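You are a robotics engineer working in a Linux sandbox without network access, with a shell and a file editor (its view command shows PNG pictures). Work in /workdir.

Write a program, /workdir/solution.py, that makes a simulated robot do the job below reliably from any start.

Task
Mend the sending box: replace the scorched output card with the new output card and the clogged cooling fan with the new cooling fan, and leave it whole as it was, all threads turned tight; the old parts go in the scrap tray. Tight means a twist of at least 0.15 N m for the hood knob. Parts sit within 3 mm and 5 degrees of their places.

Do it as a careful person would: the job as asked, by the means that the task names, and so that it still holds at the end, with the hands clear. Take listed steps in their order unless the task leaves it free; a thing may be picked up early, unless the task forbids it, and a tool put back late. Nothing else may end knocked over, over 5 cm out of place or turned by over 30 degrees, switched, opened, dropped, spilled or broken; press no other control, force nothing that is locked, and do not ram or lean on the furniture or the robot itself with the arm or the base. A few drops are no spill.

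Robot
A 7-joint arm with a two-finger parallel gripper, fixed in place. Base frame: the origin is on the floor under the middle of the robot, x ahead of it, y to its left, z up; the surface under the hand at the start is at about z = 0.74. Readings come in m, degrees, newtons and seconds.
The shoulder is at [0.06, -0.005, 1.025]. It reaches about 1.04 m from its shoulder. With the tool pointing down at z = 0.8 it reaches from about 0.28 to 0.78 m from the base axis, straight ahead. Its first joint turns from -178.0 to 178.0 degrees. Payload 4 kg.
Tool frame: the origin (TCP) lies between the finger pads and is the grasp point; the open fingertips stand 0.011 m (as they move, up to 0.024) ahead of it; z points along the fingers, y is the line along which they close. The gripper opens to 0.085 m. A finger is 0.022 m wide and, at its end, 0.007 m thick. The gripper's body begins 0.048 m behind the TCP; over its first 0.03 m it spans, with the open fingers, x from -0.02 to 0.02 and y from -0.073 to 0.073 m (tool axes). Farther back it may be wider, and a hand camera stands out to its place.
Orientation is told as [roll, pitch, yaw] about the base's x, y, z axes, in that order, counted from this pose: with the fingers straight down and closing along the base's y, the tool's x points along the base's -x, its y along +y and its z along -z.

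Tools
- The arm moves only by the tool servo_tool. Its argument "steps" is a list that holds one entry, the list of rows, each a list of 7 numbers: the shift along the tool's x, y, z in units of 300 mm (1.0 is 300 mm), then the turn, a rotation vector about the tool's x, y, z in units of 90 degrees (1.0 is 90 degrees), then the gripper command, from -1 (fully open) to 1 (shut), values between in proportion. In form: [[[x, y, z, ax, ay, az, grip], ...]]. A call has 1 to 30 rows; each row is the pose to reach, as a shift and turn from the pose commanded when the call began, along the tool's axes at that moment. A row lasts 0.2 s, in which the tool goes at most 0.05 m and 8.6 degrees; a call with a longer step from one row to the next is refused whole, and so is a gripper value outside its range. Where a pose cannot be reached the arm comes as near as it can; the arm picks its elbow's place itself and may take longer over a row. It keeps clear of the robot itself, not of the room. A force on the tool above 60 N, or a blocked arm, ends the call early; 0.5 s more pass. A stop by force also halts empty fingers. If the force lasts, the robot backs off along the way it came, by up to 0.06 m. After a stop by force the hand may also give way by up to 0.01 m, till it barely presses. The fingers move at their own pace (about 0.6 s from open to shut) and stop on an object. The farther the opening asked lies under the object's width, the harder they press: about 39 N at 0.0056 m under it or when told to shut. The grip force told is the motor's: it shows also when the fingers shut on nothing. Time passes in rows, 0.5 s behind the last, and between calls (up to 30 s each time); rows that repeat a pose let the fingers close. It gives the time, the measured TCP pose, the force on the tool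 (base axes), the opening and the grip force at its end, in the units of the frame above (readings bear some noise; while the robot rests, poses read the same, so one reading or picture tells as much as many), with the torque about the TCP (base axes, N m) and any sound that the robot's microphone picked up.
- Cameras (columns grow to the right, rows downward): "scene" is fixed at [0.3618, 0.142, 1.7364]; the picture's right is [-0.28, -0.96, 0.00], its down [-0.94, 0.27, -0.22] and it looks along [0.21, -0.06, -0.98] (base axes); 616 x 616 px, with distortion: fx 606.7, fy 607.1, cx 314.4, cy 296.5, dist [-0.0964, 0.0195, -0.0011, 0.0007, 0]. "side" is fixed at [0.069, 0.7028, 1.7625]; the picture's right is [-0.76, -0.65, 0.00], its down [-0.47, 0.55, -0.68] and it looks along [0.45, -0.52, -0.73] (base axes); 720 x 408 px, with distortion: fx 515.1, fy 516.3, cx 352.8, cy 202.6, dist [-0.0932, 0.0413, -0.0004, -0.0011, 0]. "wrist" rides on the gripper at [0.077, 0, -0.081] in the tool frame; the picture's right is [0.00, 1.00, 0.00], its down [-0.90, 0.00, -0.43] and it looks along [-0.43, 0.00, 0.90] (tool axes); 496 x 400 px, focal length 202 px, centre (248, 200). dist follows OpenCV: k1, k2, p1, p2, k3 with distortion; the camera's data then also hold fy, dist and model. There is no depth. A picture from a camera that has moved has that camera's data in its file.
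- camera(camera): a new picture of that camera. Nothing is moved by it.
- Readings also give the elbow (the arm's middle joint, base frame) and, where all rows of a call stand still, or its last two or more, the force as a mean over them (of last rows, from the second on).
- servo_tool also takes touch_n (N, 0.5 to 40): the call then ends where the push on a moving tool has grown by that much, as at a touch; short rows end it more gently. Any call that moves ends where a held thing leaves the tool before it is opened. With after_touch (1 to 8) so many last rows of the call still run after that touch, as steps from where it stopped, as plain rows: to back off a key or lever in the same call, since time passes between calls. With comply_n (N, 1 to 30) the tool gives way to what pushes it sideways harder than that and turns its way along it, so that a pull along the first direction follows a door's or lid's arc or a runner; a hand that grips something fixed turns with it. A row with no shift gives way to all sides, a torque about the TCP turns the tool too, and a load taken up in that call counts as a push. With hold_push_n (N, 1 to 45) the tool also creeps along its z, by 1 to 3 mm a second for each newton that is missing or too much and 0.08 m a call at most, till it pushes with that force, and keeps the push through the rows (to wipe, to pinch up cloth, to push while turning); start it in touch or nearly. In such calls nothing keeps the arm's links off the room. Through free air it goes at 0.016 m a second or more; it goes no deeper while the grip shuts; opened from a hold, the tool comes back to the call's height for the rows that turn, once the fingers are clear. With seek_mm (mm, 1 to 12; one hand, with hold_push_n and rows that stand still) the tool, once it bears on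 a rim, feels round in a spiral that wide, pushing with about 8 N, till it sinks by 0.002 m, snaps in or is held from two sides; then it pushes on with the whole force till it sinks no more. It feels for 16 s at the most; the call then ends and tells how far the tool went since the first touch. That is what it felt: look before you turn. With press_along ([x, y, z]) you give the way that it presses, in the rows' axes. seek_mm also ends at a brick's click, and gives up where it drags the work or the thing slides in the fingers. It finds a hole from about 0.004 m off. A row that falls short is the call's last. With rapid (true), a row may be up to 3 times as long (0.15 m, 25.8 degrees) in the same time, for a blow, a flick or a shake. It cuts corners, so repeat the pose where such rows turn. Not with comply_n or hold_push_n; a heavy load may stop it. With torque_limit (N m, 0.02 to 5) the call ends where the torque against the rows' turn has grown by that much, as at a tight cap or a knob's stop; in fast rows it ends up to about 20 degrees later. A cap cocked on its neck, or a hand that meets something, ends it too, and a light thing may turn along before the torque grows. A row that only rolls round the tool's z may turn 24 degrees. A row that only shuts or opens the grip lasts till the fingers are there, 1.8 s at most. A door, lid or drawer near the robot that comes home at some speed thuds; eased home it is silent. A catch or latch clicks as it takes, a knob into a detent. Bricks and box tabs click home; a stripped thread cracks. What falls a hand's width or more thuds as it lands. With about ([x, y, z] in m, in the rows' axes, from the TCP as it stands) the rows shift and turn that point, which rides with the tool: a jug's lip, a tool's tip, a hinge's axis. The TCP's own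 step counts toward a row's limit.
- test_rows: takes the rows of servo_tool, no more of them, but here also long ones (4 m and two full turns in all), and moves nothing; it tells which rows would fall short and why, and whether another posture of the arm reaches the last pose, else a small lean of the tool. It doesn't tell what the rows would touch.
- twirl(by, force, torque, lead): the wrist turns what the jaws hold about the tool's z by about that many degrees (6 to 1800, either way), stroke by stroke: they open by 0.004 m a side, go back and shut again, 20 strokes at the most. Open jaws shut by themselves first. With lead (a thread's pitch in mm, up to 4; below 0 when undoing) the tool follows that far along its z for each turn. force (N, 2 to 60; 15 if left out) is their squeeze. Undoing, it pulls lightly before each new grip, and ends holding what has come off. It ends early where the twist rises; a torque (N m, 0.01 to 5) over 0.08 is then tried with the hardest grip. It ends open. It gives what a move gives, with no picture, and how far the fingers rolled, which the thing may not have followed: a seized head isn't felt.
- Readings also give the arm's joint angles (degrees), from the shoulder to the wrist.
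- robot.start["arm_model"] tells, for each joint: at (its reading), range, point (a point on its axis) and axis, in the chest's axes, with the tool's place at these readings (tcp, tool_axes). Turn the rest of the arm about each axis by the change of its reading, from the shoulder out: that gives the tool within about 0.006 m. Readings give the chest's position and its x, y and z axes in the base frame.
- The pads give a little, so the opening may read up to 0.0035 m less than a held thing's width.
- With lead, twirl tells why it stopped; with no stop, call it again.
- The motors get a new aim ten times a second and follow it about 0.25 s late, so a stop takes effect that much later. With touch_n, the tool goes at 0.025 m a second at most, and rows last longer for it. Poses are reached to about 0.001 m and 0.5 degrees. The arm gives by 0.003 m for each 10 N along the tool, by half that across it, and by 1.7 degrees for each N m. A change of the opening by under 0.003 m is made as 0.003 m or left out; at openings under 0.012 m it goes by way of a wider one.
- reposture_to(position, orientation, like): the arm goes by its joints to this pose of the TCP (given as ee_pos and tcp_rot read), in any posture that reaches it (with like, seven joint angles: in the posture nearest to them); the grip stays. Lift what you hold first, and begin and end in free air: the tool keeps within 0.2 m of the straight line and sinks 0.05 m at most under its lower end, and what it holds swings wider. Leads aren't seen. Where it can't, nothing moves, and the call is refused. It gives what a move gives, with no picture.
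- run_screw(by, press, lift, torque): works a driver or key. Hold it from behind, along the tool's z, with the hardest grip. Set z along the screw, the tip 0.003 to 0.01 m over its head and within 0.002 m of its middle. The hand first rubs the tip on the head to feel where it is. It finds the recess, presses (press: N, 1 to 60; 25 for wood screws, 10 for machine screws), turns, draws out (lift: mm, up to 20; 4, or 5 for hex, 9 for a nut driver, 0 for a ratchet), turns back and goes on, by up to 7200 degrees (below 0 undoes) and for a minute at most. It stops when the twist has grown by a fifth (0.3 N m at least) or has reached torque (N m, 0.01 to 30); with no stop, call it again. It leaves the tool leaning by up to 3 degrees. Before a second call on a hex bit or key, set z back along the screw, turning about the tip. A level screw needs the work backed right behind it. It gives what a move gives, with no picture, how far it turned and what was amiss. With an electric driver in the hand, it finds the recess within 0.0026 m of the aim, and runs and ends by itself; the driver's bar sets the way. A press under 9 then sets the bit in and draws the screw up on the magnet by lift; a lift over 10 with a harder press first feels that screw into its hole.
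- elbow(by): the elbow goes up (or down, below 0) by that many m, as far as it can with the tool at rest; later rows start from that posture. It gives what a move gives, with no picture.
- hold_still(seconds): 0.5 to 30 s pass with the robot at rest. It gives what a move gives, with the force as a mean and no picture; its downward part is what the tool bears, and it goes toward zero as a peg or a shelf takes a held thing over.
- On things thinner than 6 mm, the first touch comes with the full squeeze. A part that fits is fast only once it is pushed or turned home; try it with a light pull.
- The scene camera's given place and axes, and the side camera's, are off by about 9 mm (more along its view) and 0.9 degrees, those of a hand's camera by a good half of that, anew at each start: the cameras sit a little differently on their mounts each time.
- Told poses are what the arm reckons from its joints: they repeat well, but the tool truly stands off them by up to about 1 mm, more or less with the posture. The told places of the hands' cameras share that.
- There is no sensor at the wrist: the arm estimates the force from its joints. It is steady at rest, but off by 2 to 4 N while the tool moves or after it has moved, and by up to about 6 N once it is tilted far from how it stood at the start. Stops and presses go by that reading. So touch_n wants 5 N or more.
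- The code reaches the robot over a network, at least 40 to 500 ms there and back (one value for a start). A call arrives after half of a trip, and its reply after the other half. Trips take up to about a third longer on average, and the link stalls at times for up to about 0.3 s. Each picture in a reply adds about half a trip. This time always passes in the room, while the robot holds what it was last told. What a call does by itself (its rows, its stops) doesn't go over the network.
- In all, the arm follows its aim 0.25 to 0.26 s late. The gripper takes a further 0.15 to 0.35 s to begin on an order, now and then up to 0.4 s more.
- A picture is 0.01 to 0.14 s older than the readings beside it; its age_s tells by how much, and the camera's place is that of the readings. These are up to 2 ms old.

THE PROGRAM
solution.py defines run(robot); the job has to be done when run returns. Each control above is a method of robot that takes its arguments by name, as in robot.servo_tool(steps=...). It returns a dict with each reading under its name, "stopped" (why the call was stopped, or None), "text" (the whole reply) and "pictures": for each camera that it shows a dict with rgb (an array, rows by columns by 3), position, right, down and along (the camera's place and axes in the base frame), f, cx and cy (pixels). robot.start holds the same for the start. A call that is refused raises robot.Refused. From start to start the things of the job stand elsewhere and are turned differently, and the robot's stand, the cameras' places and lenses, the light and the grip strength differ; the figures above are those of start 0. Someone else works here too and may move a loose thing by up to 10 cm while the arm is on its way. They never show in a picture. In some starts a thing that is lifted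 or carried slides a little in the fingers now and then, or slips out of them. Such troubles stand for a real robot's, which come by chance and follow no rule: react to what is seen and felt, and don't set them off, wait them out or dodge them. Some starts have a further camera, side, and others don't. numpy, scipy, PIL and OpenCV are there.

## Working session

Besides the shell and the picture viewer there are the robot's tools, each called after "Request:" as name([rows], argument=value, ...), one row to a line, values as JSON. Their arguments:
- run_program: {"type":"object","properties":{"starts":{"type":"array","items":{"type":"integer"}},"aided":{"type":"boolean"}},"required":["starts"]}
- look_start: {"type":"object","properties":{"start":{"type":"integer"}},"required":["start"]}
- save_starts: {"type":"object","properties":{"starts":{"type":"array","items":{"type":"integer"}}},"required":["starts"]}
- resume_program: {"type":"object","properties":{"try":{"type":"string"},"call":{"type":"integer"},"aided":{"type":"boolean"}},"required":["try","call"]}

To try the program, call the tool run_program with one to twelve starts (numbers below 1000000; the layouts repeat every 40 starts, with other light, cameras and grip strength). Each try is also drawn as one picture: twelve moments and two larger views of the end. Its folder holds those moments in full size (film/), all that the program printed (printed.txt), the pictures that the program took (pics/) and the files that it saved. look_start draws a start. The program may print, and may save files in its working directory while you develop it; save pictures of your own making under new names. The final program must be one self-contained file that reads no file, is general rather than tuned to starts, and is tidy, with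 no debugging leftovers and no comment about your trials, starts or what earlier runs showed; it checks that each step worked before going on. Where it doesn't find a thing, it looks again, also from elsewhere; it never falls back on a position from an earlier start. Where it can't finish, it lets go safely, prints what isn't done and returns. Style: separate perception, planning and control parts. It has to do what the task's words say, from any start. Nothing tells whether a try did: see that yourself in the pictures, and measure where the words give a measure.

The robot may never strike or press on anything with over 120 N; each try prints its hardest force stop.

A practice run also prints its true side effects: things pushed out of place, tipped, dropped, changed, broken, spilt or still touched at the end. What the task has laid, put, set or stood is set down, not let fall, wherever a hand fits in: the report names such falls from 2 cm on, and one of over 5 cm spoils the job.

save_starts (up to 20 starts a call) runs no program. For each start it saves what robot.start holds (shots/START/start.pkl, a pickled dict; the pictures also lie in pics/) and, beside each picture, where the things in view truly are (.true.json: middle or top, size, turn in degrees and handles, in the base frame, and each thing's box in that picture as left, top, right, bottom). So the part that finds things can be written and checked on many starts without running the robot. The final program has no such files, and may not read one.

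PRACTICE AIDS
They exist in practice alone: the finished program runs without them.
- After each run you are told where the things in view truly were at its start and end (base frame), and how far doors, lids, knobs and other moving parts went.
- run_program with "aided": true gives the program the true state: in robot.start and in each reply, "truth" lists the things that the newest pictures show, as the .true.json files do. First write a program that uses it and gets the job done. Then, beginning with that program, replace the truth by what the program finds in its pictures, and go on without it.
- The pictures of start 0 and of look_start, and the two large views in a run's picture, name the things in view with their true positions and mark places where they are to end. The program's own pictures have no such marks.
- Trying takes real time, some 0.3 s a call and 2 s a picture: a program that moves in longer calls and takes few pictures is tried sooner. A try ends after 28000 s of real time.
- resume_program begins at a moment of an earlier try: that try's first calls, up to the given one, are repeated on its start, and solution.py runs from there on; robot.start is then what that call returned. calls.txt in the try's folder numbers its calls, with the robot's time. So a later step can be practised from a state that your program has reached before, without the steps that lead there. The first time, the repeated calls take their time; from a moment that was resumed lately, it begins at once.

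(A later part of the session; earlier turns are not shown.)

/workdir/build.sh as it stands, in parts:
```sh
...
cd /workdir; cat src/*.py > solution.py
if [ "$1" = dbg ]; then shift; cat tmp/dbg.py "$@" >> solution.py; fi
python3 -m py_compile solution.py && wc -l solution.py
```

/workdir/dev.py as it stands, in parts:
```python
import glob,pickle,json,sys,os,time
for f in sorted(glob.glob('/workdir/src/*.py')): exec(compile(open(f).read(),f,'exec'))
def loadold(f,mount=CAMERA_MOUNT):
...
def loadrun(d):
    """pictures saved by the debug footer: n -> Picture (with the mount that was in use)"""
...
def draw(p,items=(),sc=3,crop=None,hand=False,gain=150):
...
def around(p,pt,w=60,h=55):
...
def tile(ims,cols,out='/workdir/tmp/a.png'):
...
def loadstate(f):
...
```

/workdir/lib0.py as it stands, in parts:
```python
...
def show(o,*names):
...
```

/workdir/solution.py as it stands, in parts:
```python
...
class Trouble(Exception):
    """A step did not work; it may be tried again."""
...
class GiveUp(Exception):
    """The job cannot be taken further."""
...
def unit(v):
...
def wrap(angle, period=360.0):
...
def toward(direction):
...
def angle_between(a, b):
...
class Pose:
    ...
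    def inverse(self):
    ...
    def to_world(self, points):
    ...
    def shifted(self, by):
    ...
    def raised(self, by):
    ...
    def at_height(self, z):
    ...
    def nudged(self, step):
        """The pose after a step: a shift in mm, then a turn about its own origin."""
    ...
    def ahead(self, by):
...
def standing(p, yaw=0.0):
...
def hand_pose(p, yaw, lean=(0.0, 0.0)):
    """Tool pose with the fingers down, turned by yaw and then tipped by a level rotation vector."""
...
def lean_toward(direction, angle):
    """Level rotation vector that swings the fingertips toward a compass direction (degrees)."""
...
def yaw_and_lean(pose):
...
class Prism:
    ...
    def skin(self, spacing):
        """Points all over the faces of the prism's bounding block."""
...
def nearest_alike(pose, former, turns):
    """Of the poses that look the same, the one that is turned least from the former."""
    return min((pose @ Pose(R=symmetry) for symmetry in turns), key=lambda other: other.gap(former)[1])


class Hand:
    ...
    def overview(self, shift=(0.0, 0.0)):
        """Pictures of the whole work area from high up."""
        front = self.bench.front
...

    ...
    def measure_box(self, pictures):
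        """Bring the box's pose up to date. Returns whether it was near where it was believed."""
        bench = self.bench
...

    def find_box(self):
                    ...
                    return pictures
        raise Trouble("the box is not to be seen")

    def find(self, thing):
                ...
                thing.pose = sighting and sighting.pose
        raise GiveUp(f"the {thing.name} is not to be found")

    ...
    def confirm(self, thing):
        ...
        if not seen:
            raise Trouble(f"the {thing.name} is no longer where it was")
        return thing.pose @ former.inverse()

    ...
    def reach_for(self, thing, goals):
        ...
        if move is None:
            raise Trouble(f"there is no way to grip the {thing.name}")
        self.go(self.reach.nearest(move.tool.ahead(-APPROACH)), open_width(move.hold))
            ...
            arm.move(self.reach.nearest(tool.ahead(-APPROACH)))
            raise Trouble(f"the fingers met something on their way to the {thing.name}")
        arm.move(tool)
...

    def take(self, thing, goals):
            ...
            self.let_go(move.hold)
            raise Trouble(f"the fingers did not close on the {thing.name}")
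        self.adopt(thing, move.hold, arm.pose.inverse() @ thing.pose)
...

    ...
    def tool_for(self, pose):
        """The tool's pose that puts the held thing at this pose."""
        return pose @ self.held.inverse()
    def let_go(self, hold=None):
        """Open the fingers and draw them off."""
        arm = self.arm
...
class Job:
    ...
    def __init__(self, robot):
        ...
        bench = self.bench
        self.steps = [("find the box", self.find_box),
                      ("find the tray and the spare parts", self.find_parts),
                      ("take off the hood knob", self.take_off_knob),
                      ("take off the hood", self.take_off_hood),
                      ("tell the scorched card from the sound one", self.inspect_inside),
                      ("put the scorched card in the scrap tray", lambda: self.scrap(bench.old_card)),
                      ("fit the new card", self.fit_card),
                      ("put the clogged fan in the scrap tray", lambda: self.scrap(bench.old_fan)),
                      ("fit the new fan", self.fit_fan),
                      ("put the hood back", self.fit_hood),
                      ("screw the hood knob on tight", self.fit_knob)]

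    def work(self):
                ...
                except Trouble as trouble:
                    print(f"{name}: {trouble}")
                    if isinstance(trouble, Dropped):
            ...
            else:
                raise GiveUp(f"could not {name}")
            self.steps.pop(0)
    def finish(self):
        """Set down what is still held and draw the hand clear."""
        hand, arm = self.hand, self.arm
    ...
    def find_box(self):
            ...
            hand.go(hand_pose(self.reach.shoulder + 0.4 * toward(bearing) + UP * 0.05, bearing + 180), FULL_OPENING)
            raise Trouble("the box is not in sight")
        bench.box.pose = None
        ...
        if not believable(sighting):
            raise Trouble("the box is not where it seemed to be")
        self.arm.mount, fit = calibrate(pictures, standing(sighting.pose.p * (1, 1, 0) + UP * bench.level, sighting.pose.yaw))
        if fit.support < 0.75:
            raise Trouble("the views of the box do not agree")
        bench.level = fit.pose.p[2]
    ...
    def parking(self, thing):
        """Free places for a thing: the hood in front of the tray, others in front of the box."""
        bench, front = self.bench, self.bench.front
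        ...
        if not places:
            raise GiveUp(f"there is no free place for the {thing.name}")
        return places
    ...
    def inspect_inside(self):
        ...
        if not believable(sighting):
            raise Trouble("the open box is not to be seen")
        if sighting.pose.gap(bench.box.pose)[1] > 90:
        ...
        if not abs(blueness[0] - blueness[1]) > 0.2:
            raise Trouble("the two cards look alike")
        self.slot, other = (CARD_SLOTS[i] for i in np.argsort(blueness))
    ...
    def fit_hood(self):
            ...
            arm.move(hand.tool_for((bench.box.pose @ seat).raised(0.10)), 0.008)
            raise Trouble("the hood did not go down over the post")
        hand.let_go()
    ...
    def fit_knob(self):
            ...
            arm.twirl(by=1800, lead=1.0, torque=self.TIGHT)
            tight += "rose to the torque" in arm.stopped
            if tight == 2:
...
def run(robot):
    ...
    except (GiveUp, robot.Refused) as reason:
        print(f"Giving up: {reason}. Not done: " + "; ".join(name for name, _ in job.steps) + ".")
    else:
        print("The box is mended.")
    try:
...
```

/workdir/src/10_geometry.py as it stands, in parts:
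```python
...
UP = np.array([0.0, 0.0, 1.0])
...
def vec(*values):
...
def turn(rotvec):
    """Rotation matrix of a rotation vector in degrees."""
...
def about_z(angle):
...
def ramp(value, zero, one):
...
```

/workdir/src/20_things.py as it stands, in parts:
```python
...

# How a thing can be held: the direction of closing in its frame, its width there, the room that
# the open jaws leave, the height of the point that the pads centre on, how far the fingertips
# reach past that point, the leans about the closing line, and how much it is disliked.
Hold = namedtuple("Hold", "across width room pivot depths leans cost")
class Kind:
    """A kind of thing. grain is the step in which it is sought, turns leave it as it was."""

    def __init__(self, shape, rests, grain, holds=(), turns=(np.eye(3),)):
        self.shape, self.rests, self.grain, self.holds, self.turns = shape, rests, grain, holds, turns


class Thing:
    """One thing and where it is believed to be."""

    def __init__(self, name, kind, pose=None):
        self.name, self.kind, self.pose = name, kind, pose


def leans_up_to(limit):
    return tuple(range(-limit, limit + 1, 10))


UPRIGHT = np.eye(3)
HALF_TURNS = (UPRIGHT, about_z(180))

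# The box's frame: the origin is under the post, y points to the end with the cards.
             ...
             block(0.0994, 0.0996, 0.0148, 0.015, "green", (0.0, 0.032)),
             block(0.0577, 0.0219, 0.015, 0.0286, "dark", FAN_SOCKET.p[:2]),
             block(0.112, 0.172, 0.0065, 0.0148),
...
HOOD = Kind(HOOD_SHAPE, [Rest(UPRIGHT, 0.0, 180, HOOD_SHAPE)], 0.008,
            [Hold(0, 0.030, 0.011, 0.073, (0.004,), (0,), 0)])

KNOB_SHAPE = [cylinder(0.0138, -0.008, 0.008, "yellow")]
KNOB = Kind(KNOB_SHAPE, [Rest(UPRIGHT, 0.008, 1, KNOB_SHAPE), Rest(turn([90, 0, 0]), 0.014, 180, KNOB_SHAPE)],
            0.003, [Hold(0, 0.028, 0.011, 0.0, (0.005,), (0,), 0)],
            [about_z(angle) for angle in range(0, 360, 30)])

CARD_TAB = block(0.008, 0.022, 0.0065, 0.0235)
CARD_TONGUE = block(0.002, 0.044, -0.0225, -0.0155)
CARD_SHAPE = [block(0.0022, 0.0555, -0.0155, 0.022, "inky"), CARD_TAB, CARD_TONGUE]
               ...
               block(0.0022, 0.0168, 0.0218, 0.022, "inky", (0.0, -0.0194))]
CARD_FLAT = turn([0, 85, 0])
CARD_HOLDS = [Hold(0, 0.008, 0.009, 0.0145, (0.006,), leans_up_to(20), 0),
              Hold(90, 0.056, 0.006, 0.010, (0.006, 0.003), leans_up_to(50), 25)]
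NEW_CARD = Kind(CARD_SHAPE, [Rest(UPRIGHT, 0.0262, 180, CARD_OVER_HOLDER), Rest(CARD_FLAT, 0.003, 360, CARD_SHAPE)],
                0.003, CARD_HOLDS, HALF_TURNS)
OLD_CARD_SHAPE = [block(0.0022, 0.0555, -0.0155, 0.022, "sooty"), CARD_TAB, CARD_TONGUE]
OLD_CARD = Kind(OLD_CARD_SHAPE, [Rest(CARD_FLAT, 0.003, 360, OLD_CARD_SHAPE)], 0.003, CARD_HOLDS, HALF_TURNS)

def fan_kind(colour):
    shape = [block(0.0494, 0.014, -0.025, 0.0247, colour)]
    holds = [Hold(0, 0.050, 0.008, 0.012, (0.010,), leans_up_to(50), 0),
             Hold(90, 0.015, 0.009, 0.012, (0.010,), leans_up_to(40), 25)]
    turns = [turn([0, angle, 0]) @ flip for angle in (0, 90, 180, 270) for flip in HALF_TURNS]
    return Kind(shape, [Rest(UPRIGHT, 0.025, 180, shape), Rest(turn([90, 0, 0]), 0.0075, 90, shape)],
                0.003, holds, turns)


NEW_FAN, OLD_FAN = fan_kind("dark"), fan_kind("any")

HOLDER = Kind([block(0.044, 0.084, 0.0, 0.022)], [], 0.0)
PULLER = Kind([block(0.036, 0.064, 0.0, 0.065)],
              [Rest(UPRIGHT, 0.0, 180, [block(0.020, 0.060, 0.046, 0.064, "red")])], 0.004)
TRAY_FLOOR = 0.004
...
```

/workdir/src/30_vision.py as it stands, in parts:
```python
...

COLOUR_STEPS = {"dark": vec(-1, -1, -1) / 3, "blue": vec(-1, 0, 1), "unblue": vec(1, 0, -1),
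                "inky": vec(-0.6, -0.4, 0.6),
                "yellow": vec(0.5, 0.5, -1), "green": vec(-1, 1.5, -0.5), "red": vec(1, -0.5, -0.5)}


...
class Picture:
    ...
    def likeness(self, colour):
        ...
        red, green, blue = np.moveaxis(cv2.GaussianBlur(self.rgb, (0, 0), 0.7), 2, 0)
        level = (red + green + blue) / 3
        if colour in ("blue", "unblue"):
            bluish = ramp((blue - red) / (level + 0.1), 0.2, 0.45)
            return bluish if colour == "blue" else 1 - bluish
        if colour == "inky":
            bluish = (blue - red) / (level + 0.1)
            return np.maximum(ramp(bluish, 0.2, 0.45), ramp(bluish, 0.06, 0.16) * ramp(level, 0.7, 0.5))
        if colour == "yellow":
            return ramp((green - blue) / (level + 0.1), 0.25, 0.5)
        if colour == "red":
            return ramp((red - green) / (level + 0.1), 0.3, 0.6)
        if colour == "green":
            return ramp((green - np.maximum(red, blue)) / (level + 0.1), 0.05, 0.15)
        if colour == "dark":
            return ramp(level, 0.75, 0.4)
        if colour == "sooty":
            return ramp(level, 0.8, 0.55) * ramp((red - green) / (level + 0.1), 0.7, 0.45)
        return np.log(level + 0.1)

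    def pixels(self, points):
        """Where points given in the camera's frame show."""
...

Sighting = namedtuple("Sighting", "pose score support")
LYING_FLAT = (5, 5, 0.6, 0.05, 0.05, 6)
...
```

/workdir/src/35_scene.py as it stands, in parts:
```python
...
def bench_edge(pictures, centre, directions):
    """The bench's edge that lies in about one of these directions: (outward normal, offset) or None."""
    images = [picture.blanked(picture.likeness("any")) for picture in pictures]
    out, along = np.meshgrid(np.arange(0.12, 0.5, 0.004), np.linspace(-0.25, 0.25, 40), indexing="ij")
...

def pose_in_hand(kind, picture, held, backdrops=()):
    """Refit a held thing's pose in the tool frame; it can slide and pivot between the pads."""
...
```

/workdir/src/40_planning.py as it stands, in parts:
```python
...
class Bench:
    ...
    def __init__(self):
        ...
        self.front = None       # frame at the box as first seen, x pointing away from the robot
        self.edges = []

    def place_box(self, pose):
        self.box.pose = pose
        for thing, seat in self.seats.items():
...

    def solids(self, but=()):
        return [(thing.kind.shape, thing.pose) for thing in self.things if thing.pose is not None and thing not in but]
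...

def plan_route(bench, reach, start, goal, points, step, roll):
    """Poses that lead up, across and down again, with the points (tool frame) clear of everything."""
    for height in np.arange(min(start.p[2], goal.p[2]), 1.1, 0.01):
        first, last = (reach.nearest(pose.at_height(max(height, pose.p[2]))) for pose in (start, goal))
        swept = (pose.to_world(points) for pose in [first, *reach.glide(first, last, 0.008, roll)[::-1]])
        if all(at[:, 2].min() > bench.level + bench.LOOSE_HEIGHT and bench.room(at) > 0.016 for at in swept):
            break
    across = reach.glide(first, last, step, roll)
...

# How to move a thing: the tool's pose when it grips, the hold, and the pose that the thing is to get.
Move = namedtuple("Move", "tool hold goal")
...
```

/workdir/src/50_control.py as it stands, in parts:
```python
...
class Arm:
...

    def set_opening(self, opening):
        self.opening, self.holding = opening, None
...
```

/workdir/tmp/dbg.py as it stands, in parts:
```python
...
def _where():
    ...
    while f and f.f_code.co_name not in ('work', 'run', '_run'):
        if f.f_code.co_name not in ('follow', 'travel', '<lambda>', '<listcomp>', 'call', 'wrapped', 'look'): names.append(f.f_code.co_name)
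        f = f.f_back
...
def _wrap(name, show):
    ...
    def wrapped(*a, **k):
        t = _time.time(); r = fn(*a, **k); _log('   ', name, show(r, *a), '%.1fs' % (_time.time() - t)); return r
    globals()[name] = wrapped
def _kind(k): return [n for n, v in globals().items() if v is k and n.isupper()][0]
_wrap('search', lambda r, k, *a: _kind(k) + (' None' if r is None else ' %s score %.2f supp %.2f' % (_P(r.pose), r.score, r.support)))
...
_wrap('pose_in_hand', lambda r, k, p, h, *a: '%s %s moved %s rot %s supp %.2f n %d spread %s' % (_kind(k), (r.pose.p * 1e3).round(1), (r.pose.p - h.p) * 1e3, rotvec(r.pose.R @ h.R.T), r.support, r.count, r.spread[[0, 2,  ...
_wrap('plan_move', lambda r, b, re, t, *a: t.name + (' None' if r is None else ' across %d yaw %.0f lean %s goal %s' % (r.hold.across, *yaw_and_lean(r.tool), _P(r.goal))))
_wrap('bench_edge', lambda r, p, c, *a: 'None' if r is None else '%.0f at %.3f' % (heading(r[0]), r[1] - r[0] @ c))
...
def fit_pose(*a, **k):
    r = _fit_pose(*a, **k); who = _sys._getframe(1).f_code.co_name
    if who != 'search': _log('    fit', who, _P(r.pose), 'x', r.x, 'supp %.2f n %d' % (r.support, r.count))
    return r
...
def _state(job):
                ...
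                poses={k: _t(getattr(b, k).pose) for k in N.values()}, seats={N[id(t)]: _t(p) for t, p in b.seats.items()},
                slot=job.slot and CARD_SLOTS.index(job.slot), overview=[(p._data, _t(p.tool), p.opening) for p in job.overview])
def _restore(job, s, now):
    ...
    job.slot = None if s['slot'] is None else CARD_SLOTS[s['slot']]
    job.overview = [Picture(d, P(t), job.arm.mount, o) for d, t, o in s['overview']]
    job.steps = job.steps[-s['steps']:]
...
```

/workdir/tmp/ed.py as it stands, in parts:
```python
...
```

```bash
cd /workdir && mkdir -p old2 && cp src/*.py old2/ && cat > tmp/e1.py <<'E'
from ed import sub
T='src/20_things.py'
sub(T,'''# How a thing can be held: the direction of closing in its frame, its width there, the room that
# the open jaws leave, the height of the point that the pads centre on, how far the fingertips
# reach past that point, the leans about the closing line, and how much it is disliked.''',
'''# How a thing can be held: the direction of closing in its frame, its width there, the room that
# the open jaws leave, the height of the point that the pads centre on, how far the fingertips may
# reach past that point (mm, the best first), the leans about the closing line, and its dislike.''')
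sub(T,'''def leans_up_to(limit):
    return tuple(range(-limit, limit + 1, 10))
''','''def leans_up_to(limit):
    return tuple(range(-limit, limit + 1, 10))


def either_way(*leans):
    return (*leans, *(-lean for lean in leans))
''')
sub(T,'''block(0.0577, 0.0219, 0.015, 0.0286, "dark", FAN_SOCKET.p[:2]),''','''block(0.0577, 0.0219, 0.015, 0.0286, "black", FAN_SOCKET.p[:2]),''')
sub(T,"[Hold(0, 0.030, 0.011, 0.073, (0.004,), (0,), 0)])","[Hold(0, 0.030, 0.011, 0.073, (4,), (0,), 0)])")
sub(T,'''KNOB_SHAPE = [cylinder(0.0138, -0.008, 0.008, "yellow")]
KNOB = Kind(KNOB_SHAPE, [Rest(UPRIGHT, 0.008, 1, KNOB_SHAPE), Rest(turn([90, 0, 0]), 0.014, 180, KNOB_SHAPE)],
            0.003, [Hold(0, 0.028, 0.011, 0.0, (0.005,), (0,), 0)],
            [about_z(angle) for angle in range(0, 360, 30)])
''','''KNOB_SHAPE = [cylinder(0.0138, -0.0085, 0.0075, "yellow")]
KNOB_HOLDS = [Hold(0, 0.028, 0.011, 0.0, (5,), (0,), 0),
              Hold(0, 0.028, 0.008, 0.0, (5, 2, 0, -2), either_way(15, 30, 45, 60), 20)]
KNOB = Kind(KNOB_SHAPE, [Rest(UPRIGHT, 0.0085, 1, KNOB_SHAPE), Rest(turn([90, 0, 0]), 0.014, 180, KNOB_SHAPE)],
            0.003, KNOB_HOLDS, [about_z(angle) for angle in range(0, 360, 30)])
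''')
sub(T,'CARD_TONGUE = block(0.002, 0.044, -0.0225, -0.0155)','CARD_TONGUE = block(0.002, 0.044, -0.0225, -0.0155, "yellow")')
sub(T,'''CARD_HOLDS = [Hold(0, 0.008, 0.009, 0.0145, (0.006,), leans_up_to(20), 0),
              Hold(90, 0.056, 0.006, 0.010, (0.006, 0.003), leans_up_to(50), 25)]''',
'''CARD_HOLDS = [Hold(0, 0.008, 0.009, 0.0145, (6,), leans_up_to(20), 0),
              Hold(90, 0.056, 0.006, 0.010, (6, 3), leans_up_to(50), 25),
              Hold(90, 0.056, 0.006, 0.001, (0, -2, -3, -4, -5, -6), either_way(40, 50, 60), 40),
              Hold(90, 0.056, 0.006, 0.008, (6, 3, 2.5, 2), either_way(75, 85, 95), 30)]''')
sub(T,'''    holds = [Hold(0, 0.050, 0.008, 0.012, (0.010,), leans_up_to(50), 0),
             Hold(90, 0.015, 0.009, 0.012, (0.010,), leans_up_to(40), 25)]''',
'''    holds = [Hold(0, 0.050, 0.008, 0.012, (10,), leans_up_to(50), 0),
             Hold(90, 0.015, 0.009, 0.012, (10,), leans_up_to(40), 25),
             Hold(0, 0.050, 0.006, 0.004, (3, 0, -1, -2), either_way(40, 50, 60), 20),
             Hold(0, 0.050, 0.006, 0.0, (5, 2), either_way(75, 90), 10)]''')
sub(T,'fan_kind("dark"), fan_kind("any")','fan_kind("black"), fan_kind("dusty")')
sub(T,'''PULLER = Kind([block(0.036, 0.064, 0.0, 0.065)],
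              [Rest(UPRIGHT, 0.0, 180, [block(0.020, 0.060, 0.046, 0.064, "red")])], 0.004)''',
'''PULLER_SHAPE = [block(0.022, 0.060, 0.046, 0.064, "red"), block(0.018, 0.018, 0.014, 0.046),
                block(0.034, 0.056, 0.0, 0.014)]
PULLER = Kind(PULLER_SHAPE, [Rest(UPRIGHT, 0.0, 180, PULLER_SHAPE[:1])], 0.004)''')

V='src/30_vision.py'
sub(V,'''COLOUR_STEPS = {"dark": vec(-1, -1, -1) / 3, "blue": vec(-1, 0, 1), "unblue": vec(1, 0, -1),
                "inky": vec(-0.6, -0.4, 0.6),
                "yellow": vec(0.5, 0.5, -1), "green": vec(-1, 1.5, -0.5), "red": vec(1, -0.5, -0.5)}
''','''COLOUR_STEPS = {"dark": vec(-1, -1, -1) / 3, "black": vec(-1, -1, -1) / 3, "blue": vec(-1, 0, 1),
                "unblue": vec(1, 0, -1), "inky": vec(-0.6, -0.4, 0.6), "yellow": vec(0.5, 0.5, -1),
                "green": vec(-1, 1.5, -0.5), "red": vec(1, -0.5, -0.5)}
LOOKALIKES = {"black": ("black", "unblue", "sooty"), "inky": ("inky", "blue", "sooty", "black", "unblue"),
              "sooty": ("inky", "blue", "black", "unblue"), "blue": ("inky",), "yellow": ("yellow",), "red": ("red",)}


def lookalikes(solids, colour):
    """Those parts of the solids that could be taken for something of this colour."""
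    return [([part for part in shape if part.colour in LOOKALIKES.get(colour, ())], pose) for shape, pose in solids]
''')
sub(V,'''        level = (red + green + blue) / 3
        if colour in ("blue", "unblue"):
            bluish = ramp((blue - red) / (level + 0.1), 0.2, 0.45)
            return bluish if colour == "blue" else 1 - bluish
        if colour == "inky":
            bluish = (blue - red) / (level + 0.1)
            return np.maximum(ramp(bluish, 0.2, 0.45), ramp(bluish, 0.06, 0.16) * ramp(level, 0.7, 0.5))
        if colour == "yellow":
            return ramp((green - blue) / (level + 0.1), 0.25, 0.5)
        if colour == "red":
            return ramp((red - green) / (level + 0.1), 0.3, 0.6)
        if colour == "green":
            return ramp((green - np.maximum(red, blue)) / (level + 0.1), 0.05, 0.15)
        if colour == "dark":
            return ramp(level, 0.75, 0.4)
        if colour == "sooty":
            return ramp(level, 0.8, 0.55) * ramp((red - green) / (level + 0.1), 0.7, 0.45)
        return np.log(level + 0.1)
''','''        level = (red + green + blue) / 3
        bluish, yellowish, reddish, greenish = (
            excess / (level + 0.1) for excess in (blue - red, green - blue, red - green, green - np.maximum(red, blue)))
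        recipes = {
            "blue": lambda: ramp(bluish, 0.2, 0.45),
            "unblue": lambda: ramp(bluish, 0.45, 0.2),
            "inky": lambda: ramp(greenish, 0.1, 0.0) * np.maximum(ramp(bluish, 0.2, 0.45),
                                                                  ramp(bluish, 0.06, 0.16) * ramp(level, 0.7, 0.5)),
            "yellow": lambda: ramp(yellowish, 0.25, 0.5) * ramp(greenish, 0.1, 0.0),
            "red": lambda: ramp(reddish, 0.3, 0.6),
            "green": lambda: ramp(greenish, 0.05, 0.15),
            "dark": lambda: ramp(level, 0.75, 0.4),
            "black": lambda: ramp(level, 0.7, 0.38) * ramp(np.max([bluish, reddish, 2 * greenish], axis=0), 0.45, 0.25),
            "sooty": lambda: (np.maximum(ramp(level, 0.75, 0.5), ramp(np.abs(bluish), 0.25, 0.45))
                              * ramp(reddish, 0.75, 0.55) * ramp(greenish, 0.1, 0.0) * ramp(yellowish, 0.55, 0.4)),
            "dusty": lambda: (ramp(yellowish, 0.025, 0.09) * ramp(yellowish, 0.45, 0.3)
                              * ramp(reddish, 0.25, 0.15) * ramp(greenish, 0.08, 0.02)),
            "level": lambda: np.log(level + 0.1)}
        return recipes[colour]()
''')
s=open('/workdir/'+V).read()
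s=s[:s.index('Sighting = namedtuple')]+'''# A thing as seen: its pose, the shape that shows of it, how free its pose is (as doubts for a fit),
# how well its colours match, and the share of its outline that was found.
Sighting = namedtuple("Sighting", "pose shape doubt score support")
RESTING, TUMBLED = (5, 5, 0.6, 0.05, 0.05, 6), (4, 4, 4, 8, 8, 8)


class Evidence:
    """What a set of pictures says about a shape being at this or that place."""

    def __init__(self, pictures, shape, others=()):
        self.pictures, self.shape, self.others = pictures, shape, others
        self.parts = [part for part in shape if part.colour]
        self.blank_parts = [part for part in shape if part is CARD_TAB]
        self.maps = [{colour: picture.blanked(picture.likeness(colour), lookalikes(others, colour))
                      for colour in {part.colour for part in self.parts}} for picture in pictures]

    def _votes(self, places, smooth):
        """Each picture's map of the main colour at the places, after smooth(map, the part's size in pixels)."""
        part, votes = self.parts[0], []
        for picture, maps in zip(self.pictures, self.maps):
            size = part.half.max() * picture.focal[0] / np.median(np.linalg.norm(places - picture.eye.p, axis=1))
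            votes.append(picture.lookup(smooth(np.nan_to_num(maps[part.colour]), size) + 0 * maps[part.colour], places))
        return np.array(votes)

    def promising(self, places, axes):
        """Those of the places near which the pictures show the shape's main colour."""
        def widen(image, size):
            return cv2.dilate(image, np.ones((2 * int(0.4 * size) + 3,) * 2, np.uint8))
        if not len(places):
            return places
        return places[mean_of_known(self._votes(places + axes @ self.parts[0].centre, widen)) > 0.4]

    def blobs(self, places, count):
        """The places, well apart, where the pictures agree best on a patch of the main colour."""
        def stand_out(image, size):
            return cv2.GaussianBlur(image, (0, 0), 0.35 * size) - 0.8 * cv2.blur(image, (int(4 * size) + 1,) * 2)
        merit, found = mean_of_known(self._votes(places, stand_out), prior=1.0), []
        while len(found) < count and merit.max() > 0.08:
            found.append(places[merit.argmax()])
            merit[np.linalg.norm(places - found[-1], axis=1) < 1.2 * self.parts[0].half.max()] = 0.0
        return found

    def score(self, places, axes, margin):
        """For each pose: how well the colours just inside the outline differ from those outside."""
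        axes = np.broadcast_to(axes, (len(places), 3, 3))
        scores, sizes = [], []
        for part in self.parts:
            lengths = np.linalg.norm(np.diff(part.points[part.ends], axis=1)[:, 0], axis=1)
            counts = np.maximum(np.rint(2.5 * lengths / part.half.max()), 1).astype(int)
            points, edge = part.along_edges(counts)
            inner, outer = part.grown(points, -margin), part.grown(points, margin)
            lengths = (lengths / counts)[edge]
            for other in self.blank_parts:
                lengths = lengths * (other.distance(inner) > 0.001)
            inner, outer = (places[:, None] + ring @ axes.transpose(0, 2, 1) for ring in (inner, outer))
            gained, counted, whole = 0.0, 0.0, 0.0
            for picture, maps in zip(self.pictures, self.maps):
                eyes = ((picture.eye.p - places)[:, None] @ axes)[:, 0]
                breadth = np.abs(eyes) @ (part.half.prod() / part.half) / np.linalg.norm(eyes, axis=1) / part.half.max()
                weights = part.rim(eyes)[:, edge] * lengths * np.clip(breadth / margin - 0.7, 0.1, 1.0)[:, None]
                step = picture.lookup(maps[part.colour], inner) - picture.lookup(maps[part.colour], outer)
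                gained += np.nansum(weights * step, axis=1)
                counted += np.sum(weights * np.isfinite(step), axis=1)
                whole += weights.sum(axis=1)
            scores.append(gained / np.maximum(counted, whole * min(0.8, 1.2 / len(self.pictures)) + 1e-9))
            sizes.append(np.sqrt(part.half.prod() / part.half.min()))
        return np.average(scores, axis=0, weights=sizes)

    def best(self, places, attitudes, margin, count):
        """The best-scoring poses that lie well apart."""
        ranked = []
        for axes in attitudes if len(places) else ():
            scores = np.concatenate([self.score(batch, axes, margin)
                                     for batch in np.array_split(places, len(places) // 2000 + 1)])
            ranked += [(scores[i], Pose(places[i], axes)) for i in np.argsort(-scores)[:12]]
        chosen = []
        for score, pose in sorted(ranked, key=lambda entry: -entry[0]):
            if all(pose.gap(other)[0] > 4 * margin or pose.gap(other)[1] > 40 for other in chosen):
                chosen.append(pose)
                if len(chosen) == count:
                    break
        return chosen

    def evolve(self, centre, floor, margin, random):
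        """The best pose in any attitude near a centre and above the floor, bred from random ones."""
        size, corners = self.parts[0].half.max(), corners_of(self.shape, Pose())
        turns = Rotation.random(2000, random)
        places = centre - turns.apply(self.parts[0].centre) + random.normal(0, 0.2 * size, (len(turns), 3))
        for spread in (1.0, 0.8, 0.6, 0.45, 0.3, 0.2, 0.12, 0.0):
            axes = turns.as_matrix()
            places[:, 2] = np.maximum(places[:, 2], floor - (axes[:, 2] @ corners.T).min(axis=1))
            ranking = np.argsort(-self.score(places, axes, margin))[:int(8 + 50 * spread)]
            parents = np.resize(ranking, 600)
            noise = random.normal(0, spread, (len(parents), 6)) * (np.arange(len(parents)) >= len(ranking))[:, None]
            places = places[parents] + 0.14 * size * noise[:, :3]
            turns = Rotation.from_rotvec(15 * noise[:, 3:], degrees=True) * turns[parents]
        return Pose(places[0], turns[0].as_matrix())

    def sighting(self, pose, doubt, margin):
        """Refine a rough pose and rate the result."""
        pixel = min(np.linalg.norm(pose.p - picture.eye.p) / picture.focal[0] for picture in self.pictures)
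        reach = float(np.clip(1.2 * margin / pixel, 3, 14))
        fit = fit_pose(self.pictures, self.shape, pose, doubt, (reach, reach / 2 + 1, 2, 2), self.others,
                       lookalikes(self.others, self.parts[0].colour))
        score = float(self.score(fit.pose.p[None], fit.pose.R, margin)[0])
        return Sighting(fit.pose, self.shape, doubt, score, fit.support)


def merit(sighting):
    """How good a sighting is; one that needs a tumbled thing has to be clearly better."""
    return -1.0 if sighting is None else sighting.score + sighting.support - 0.12 * (sighting.doubt is TUMBLED)


def search(kind, pictures, supports, others=(), rests=None, doubt=RESTING):
    """The likeliest sighting of a thing that rests on one of the support points, or None."""
    sightings = []
    for rest in rests or kind.rests:
        evidence = Evidence(pictures, rest.shape, others)
        places = evidence.promising(supports + UP * rest.height, rest.axes)
        step = np.degrees(1.6 * kind.grain / evidence.parts[0].half.max())
        attitudes = [about_z(yaw) @ rest.axes for yaw in np.arange(0, rest.period, step)]
        sightings += [evidence.sighting(pose, doubt, kind.grain) for pose in evidence.best(places, attitudes, kind.grain, 3)]
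    return max(sightings, key=merit, default=None)


def search_tumbled(kind, pictures, places, floor, others=(), guesses=()):
    """The likeliest sighting of a thing in any attitude at one of the places or near a guess, or None."""
    evidence, random = Evidence(pictures, kind.shape, others), np.random.default_rng(0)
    poses = [evidence.evolve(centre, floor, kind.grain, random) for centre in evidence.blobs(places, 4) for _ in range(2)]
    return max((evidence.sighting(pose, TUMBLED, kind.grain) for pose in [*guesses, *poses]), key=merit, default=None)


'''
open('/workdir/'+V,'w').write(s)
sub('src/35_scene.py','picture.likeness("any")','picture.likeness("level")')
E
./py tmp/e1.py && cat > tmp/t_drop.py <<'E'
from dev import *
import sys
cases=[('022_start5','016_start5/state_c55.pkl'),('023_start2','016_start2/state_c55.pkl')]
names=dict(old_card='scorched output card',old_fan='clogged cooling fan',new_card='output card',new_fan='cooling fan')
ims=[]
for d,st in cases:
    b,r,ov=loadstate(st); P=loadrun(d)
    for key,n in zip(names,(4,11,18,25)):
        th=getattr(b,key); th.pose=None; pics=[P[k] for k in range(n,n+4)]
        others=b.solids(); centre=pics[0].tool.p*(1,1,0)+UP*b.level
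        t=time.time()
        sup=disc(centre,.24,.003); sup=sup[b.on_bench(sup)]
        s1=search(th.kind,pics,sup,others); t1=time.time()
        flat=disc(centre,.24,.006); flat=flat[b.on_bench(flat)]
        s2=search_tumbled(th.kind,pics,np.vstack([flat+UP*h for h in np.arange(.004,.07,.006)]),b.level-.001,others)
        for s in (s1,s2): print(d,key,s and ((b.front.to_local(s.pose.p)*1e3).round(),round(s.pose.tilt),round(s.score,2),round(s.support,2),round(merit(s),2)))
        print('    %.1f %.1fs'%(t1-t,time.time()-t1))
        s=max((s1,s2),key=merit); th.pose=s.pose
        ims+=[draw(p,[(s.shape,s.pose)],sc=2.5,crop=around(p,s.pose.p,48,42)) for p in pics]
tile(ims,8)
E
./py tmp/t_drop.py
```

```text
022_start5 old_card (array([-124.,   98.,    3.]), 85, 0.54, 0.96, 1.5)
022_start5 old_card (array([-124.,   98.,    4.]), 83, 0.53, 0.96, 1.38)
    8.9 2.2s
022_start5 old_fan (array([-106.,  -35.,    7.]), 90, 0.69, 0.84, 1.52)
022_start5 old_fan (array([-106.,  -34.,    7.]), 90, 0.69, 0.83, 1.4)
    2.6 1.4s
022_start5 new_card (array([14., 13., 26.]), 0, 0.51, 0.26, 0.76)
022_start5 new_card (array([14.,  9., 40.]), 89, 0.86, 0.86, 1.6)
    2.5 2.2s
022_start5 new_fan (array([97., 58.,  9.]), 90, 0.76, 0.85, 1.62)
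022_start5 new_fan (array([97., 58., 11.]), 82, 0.76, 0.94, 1.58)
    3.4 1.4s
023_start2 old_card (array([-132.,  -13.,    4.]), 85, 0.84, 1.0, 1.83)
023_start2 old_card (array([-132.,  -13.,    4.]), 83, 0.83, 1.0, 1.71)
    5.7 2.3s
023_start2 old_fan (array([-52., -43.,  25.]), 0, 0.51, 0.64, 1.14)
023_start2 old_fan (array([-64., -44.,  21.]), 52, 0.83, 0.78, 1.49)
    2.2 1.3s
023_start2 new_card (array([-132.,  103.,    3.]), 85, 0.96, 1.0, 1.96)
023_start2 new_card (array([-132.,  103.,    3.]), 83, 0.95, 0.99, 1.83)
    2.3 2.3s
023_start2 new_fan (array([  19., -264.,    8.]), 90, 0.75, 0.64, 1.39)
023_start2 new_fan (array([  19., -263.,   12.]), 90, 0.78, 0.84, 1.51)
    3.2 1.5s
```

View /workdir/tmp/a.png

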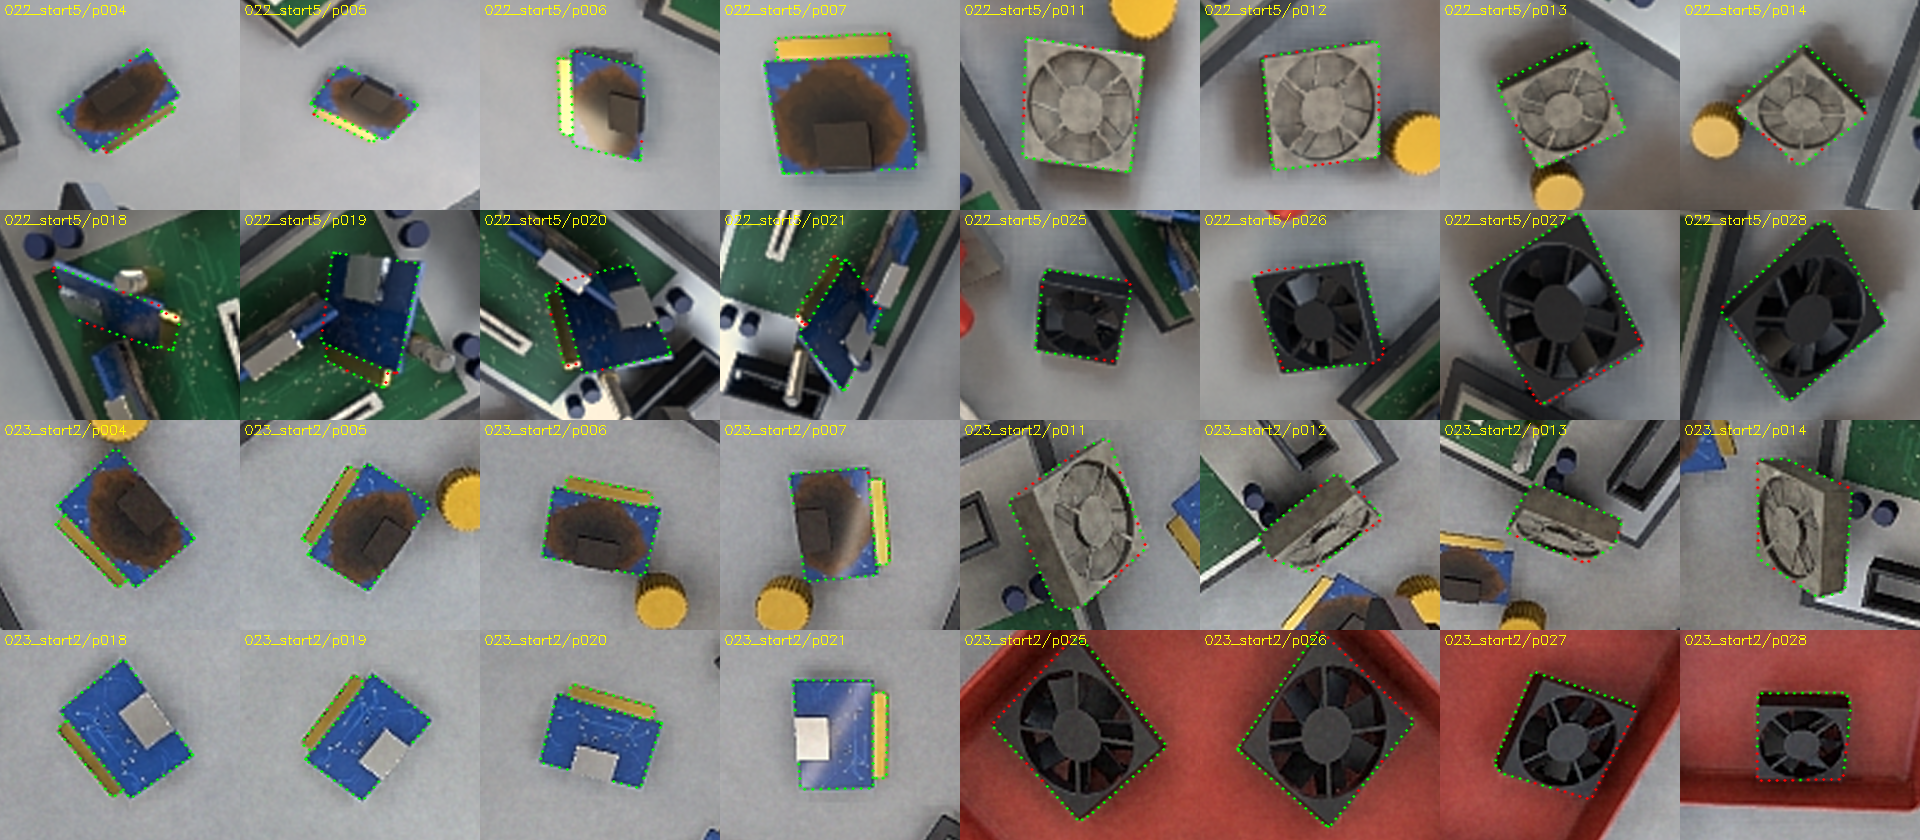

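```bash
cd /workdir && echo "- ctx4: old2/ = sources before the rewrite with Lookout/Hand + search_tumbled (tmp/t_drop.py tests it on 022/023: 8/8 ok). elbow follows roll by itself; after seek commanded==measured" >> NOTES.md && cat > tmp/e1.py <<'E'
from ed import sub
T='src/20_things.py'
sub(T,'''# reach past that point (mm, the best first), the leans about the closing line, and its dislike.
Hold = namedtuple("Hold", "across width room pivot depths leans cost")''',
'''# reach past that point (mm, the best first), the leans about the closing line, its dislike, and
# whether it will do for fitting the thing.
Hold = namedtuple("Hold", "across width room pivot depths leans cost firm", defaults=(True,))''')
sub(T,'''    """A kind of thing. grain is the step in which it is sought, turns leave it as it was."""

    def __init__(self, shape, rests, grain, holds=(), turns=(np.eye(3),)):
        self.shape, self.rests, self.grain, self.holds, self.turns = shape, rests, grain, holds, turns
''','''    """A kind of thing.

    grain is the step in which it is sought, turns leave it as it was, and lays are the attitudes
    in which it may be set down, each with its dislike.
    """

    def __init__(self, shape, rests, grain, holds=(), turns=(np.eye(3),), lays=((0, np.eye(3)),)):
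        self.shape, self.rests, self.grain = shape, rests, grain
        self.holds, self.turns, self.lays = holds, turns, lays
''')
sub(T,'''    """One thing and where it is believed to be."""

    def __init__(self, name, kind, pose=None):
        self.name, self.kind, self.pose = name, kind, pose
''','''    """One thing, where it is believed to be, and where it last was if it is lost."""

    def __init__(self, name, kind):
        self.name, self.kind, self.pose, self.last = name, kind, None, None
''')
sub(T,"either_way(15, 30, 45, 60), 20)]","either_way(15, 30, 45, 60), 20, False)]\nON_EDGE = turn([90, 0, 0])")
sub(T,'''Rest(turn([90, 0, 0]), 0.014, 180, KNOB_SHAPE)],
            0.003, KNOB_HOLDS, [about_z(angle) for angle in range(0, 360, 30)])''','''Rest(ON_EDGE, 0.014, 180, KNOB_SHAPE)], 0.003,
            KNOB_HOLDS, [about_z(angle) for angle in range(0, 360, 15)], [(0, UPRIGHT), (150, ON_EDGE)])''')
sub(T,"CARD_FLAT = turn([0, 85, 0])","CARD_FLAT = turn([0, 84, 0])\nCARD_LAYS = [(0, CARD_FLAT), (10, turn([0, 50, 0])), (15, turn([0, 25, 0]))]")
sub(T,'''              Hold(90, 0.056, 0.006, 0.010, (6, 3)''','''              Hold(0, 0.008, 0.007, 0.0145, (6,), either_way(30, 45, 60, 75, 90, 110), 30),
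              Hold(90, 0.056, 0.006, 0.010, (6, 3)''')
sub(T,"either_way(75, 85, 95), 30)]","either_way(75, 85, 95, 115), 30, False)]")
sub(T,'''Rest(CARD_FLAT, 0.003, 360, CARD_SHAPE)],
                0.003, CARD_HOLDS, HALF_TURNS)''','''Rest(CARD_FLAT, 0.0035, 360, CARD_SHAPE)],
                0.003, CARD_HOLDS, HALF_TURNS, CARD_LAYS)''')
sub(T,"[Rest(CARD_FLAT, 0.003, 360, OLD_CARD_SHAPE)], 0.003, CARD_HOLDS, HALF_TURNS)","[Rest(CARD_FLAT, 0.0035, 360, OLD_CARD_SHAPE)], 0.003, CARD_HOLDS, HALF_TURNS, CARD_LAYS)")
sub(T,"either_way(40, 50, 60), 20),","either_way(40, 50, 60), 20, False),")
sub(T,"either_way(75, 90), 10)]","either_way(75, 90), 10, False)]")
sub(T,'''Rest(turn([90, 0, 0]), 0.0075, 90, shape)],
                0.003, holds, turns)''','''Rest(ON_EDGE, 0.0075, 90, shape)],
                0.003, holds, turns, [(0, UPRIGHT), (10, ON_EDGE)])''')
sub('src/30_vision.py','0.12 * (sighting.doubt is TUMBLED)','0.06 * (sighting.doubt is TUMBLED)')

S='src/35_scene.py'
s=open('/workdir/'+S).read()
s=s[:s.index('def pose_in_hand')]+'''def pose_in_hand(kind, picture, held, others, widely):
    """Refit a held thing's pose in the tool frame, widely if it may have slid or pivoted far."""
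    shape, flip = shape_in_hand(kind, held)
    held = Pose(held.p, held.R @ flip)

    def refit(start, doubt, reaches):
        fit = fit_outline([picture], shape, lambda x, _: picture.tool @ start.nudged(x), doubt, reaches, others,
                          lookalikes(others, shape[0].colour))
        return fit._replace(pose=start.nudged(fit.x))

    def rating(fit):
        pose = picture.tool @ fit.pose
        return (fit.support * min(fit.count / 20, 1) + evidence.score(pose.p[None], pose.R, 0.002)[0]
                - 0.003 * fit.pose.gap(held)[1] - 10 * fit.pose.gap(held)[0])

    fits = [refit(held, (1.0, 0.3, 0.7, 0.3, 1.5, 0.3), (3, 2, 2))]
    if widely:
        evidence = Evidence([picture], shape, others)
        slides = disc(np.zeros(3), 0.012, 0.0015)[:, [0, 2, 1]]
        attitudes = [picture.tool.R @ turn([0, pivot, 0]) @ held.R for pivot in range(-36, 37, 4)]
        starts = evidence.best(picture.tool.to_world(held.p + slides), attitudes, 0.002, 3)
        fits += [refit(start, (3, 0.3, 3, 0.3, 6, 0.3), (6, 4, 2, 2))
                 for start in [held] + [picture.tool.inverse() @ pose for pose in starts]]
    best = max(fits, key=rating) if widely else fits[0]
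    return best._replace(pose=Pose(best.pose.p, best.pose.R @ flip))


def knob_the_right_way(pictures, pose):
    """The knob's pose, or its pose end for end, so that the threaded hole is in its foot."""
    def hole(side):
        facing = [picture for picture in pictures if side * unit(pose.to_local(picture.eye.p))[2] > 0.25]
        face = pose.to_world(disc(UP * side * 0.008, 0.002, 0.001))
        share = colour_share(facing, "yellow", face) if facing else np.nan
        return 0.5 if np.isnan(share) else 1 - share
    return pose @ Pose(R=turn([180, 0, 0])) if hole(1) > hole(-1) else pose


'''
open('/workdir/'+S,'w').write(s)

P='src/40_planning.py'
sub(P,'''        self.edges = []

''','''        self.edges = []
        self.blocked = []       # places that looked free and were not

''')
sub(P,'''    def solids(self, but=()):''','''    def lose(self, thing, near):
        self.seats.pop(thing, None)
        thing.pose, thing.last = None, near

    def in_tray(self, thing):
        return bool(np.all(np.abs(self.tray.pose.to_local(thing.pose.p)) < (0.075, 0.055, 0.04)))

    def stands_free(self, thing):
        """Whether a thing stands upright on the bench with room round it."""
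        corners = corners_of(thing.kind.shape, thing.pose)
        return (thing.pose.tilt < 3 and corners[:, 2].min() < self.level + 0.003
                and self.on_bench(corners).all() and self.room(corners, [thing]) > 0.03)

    def solids(self, but=()):''')
sub(P,'''

def plan_route(''','''
    def clear_of_all(self, points):
        """Whether the points are over all loose things and well off all that is known."""
        return points[:, 2].min() > self.level + self.LOOSE_HEIGHT and self.room(points) > 0.016


def raised_clear(bench, reach, tool, points):
    """The tool's pose, raised until the points (tool frame) are clear of everything."""
    while tool.p[2] < 1.1 and not bench.clear_of_all(tool.to_world(points)):
        tool = reach.nearest(tool.raised(0.01))
    return tool


def plan_route(''')
sub(P,'''        swept = (pose.to_world(points) for pose in [first, *reach.glide(first, last, 0.008, roll)[::-1]])
        if all(at[:, 2].min() > bench.level + bench.LOOSE_HEIGHT and bench.room(at) > 0.016 for at in swept):
''','''        if all(bench.clear_of_all(pose.to_world(points)) for pose in [first, *reach.glide(first, last, 0.008, roll)[::-1]]):
''')
s=open('/workdir/'+P).read()
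s=s[:s.index('# How to move a thing')]+'''# How to move a thing: its dislike, the thing's pose (of those that look alike), the tool's pose
# when it grips, and the hold.
Move = namedtuple("Move", "dislike pose tool hold")
APPROACH = 0.045
STEEPEST_LEAN = 62


def open_width(hold):
    return hold.width + 2 * hold.room


def grips_on(holds):
    """All the ways to grip a thing: (dislike, hold, the tool's pose in the thing's frame)."""
    for hold in holds:
        for side, lean, depth in itertools.product((-90, 90), hold.leans, hold.depths):
            tool = hand_pose((0, 0, hold.pivot), hold.across + side, lean_toward(hold.across + 90, lean))
            yield hold.cost + 2 * (hold.depths[0] - depth), hold, tool.ahead(depth / 1000 - fingertip_lead(hold.width))


def easy_poses(reach, poses):
    """Those of the (dislike, tool pose, ...) entries that are in reach, with the dislike of their awkwardness added."""
    for cost, tool, *rest in poses:
        lean = angle_between(tool.R[:, 2], -UP)
        if lean < STEEPEST_LEAN and reach.allows(tool) and reach.allows(tool.raised(0.025)):
            yield (cost + lean / 2 + 0.02 * reach.wrist_angles(tool)[1], tool, *rest)


def hand_fits(bench, thing, tool, hold):
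    """Whether the hand can come to this pose and close or open there."""
    for opening, back in ((hold.width, 0.0), (open_width(hold), 0.0), (open_width(hold), 0.02),
                          (open_width(hold), APPROACH)):
        points = tool.ahead(-back).to_world(hand_points(round(1000 * opening)))
        if points[:, 2].min() < bench.level + 0.0005 or bench.room(points, [thing]) < 0.002:
            return False
    return True


def plan_set_down(bench, reach, thing, grip, hold, goals):
    """The best of the goals, each a (dislike, pose), for a thing in this grip; None if none will do."""
    options = easy_poses(reach, [(cost, goal @ grip, goal) for cost, goal in goals])
    return next(((cost, goal) for cost, tool, goal in sorted(options, key=lambda option: option[0])
                 if hand_fits(bench, thing, tool, hold)), None)


def plan_move(bench, reach, thing, pose, goals, firmly=False):
    """The best way to grip a thing at this pose and take it to one of the goals; None if there is none."""
    poses = [pose @ Pose(R=symmetry) for symmetry in thing.kind.turns]
    picks = []
    for cost, hold, grip in grips_on(hold for hold in thing.kind.holds if hold.firm or not firmly):
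        picks += easy_poses(reach, [(cost, alike @ grip, alike, hold, grip) for alike in poses])
    set_down = functools.lru_cache(maxsize=None)(lambda grip, hold: plan_set_down(bench, reach, thing, grip, hold, goals))
    least, best = min(cost for cost, _ in goals), None
    for cost, tool, alike, hold, grip in sorted(picks, key=lambda pick: pick[0]):
        if best and cost + least >= best.dislike:
            break
        ending = hand_fits(bench, thing, tool, hold) and set_down(grip, hold)
        if ending and (best is None or cost + ending[0] < best.dislike):
            best = Move(cost + ending[0], alike, tool, hold)
    return best


def rate_stations(bench, reach, thing, stations, goals, firmly):
    """The stations, with the dislike of going on from each to one of the goals added."""
    onward = [plan_move(bench, reach, thing, pose, goals, firmly) for _, pose in stations]
    return [(cost + (move.dislike if move else 300), pose) for (cost, pose), move in zip(stations, onward)]


def free_spots(bench, reach, thing, pictures, wish):
    """Points of bare bench with room for a thing, each with its dislike, the best first."""
    large = thing is bench.hood
    half = thing.kind.shape[0].half[:2] + 0.004 if large else np.full(2, thing.kind.shape[0].half.max() + 0.004)
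    foot = vec(*[(x, y, 0) for x in np.linspace(-half[0], half[0], 9) for y in np.linspace(-half[1], half[1], 9)])
    spots = disc(wish, 0.3, 0.0125)
    spots = spots[np.abs(np.linalg.norm((spots - reach.shoulder)[:, :2], axis=1) - 0.495) < 0.165]
    points = (spots[:, None] + foot @ bench.front.R.T).reshape(-1, 3)
    unfit = 600 * (1 - plain_bench(pictures, points)) + 2000 * ~bench.on_bench(points, 0.0 if large else 0.04)
    cost = 300 * np.linalg.norm(spots - wish, axis=1) + unfit.reshape(len(spots), -1).mean(axis=1)
    for place in bench.blocked:
        cost += 1000 * (np.linalg.norm((spots - place)[:, :2], axis=1) < half.max())
    for other in bench.things:
        if other.pose is not None and other is not thing:
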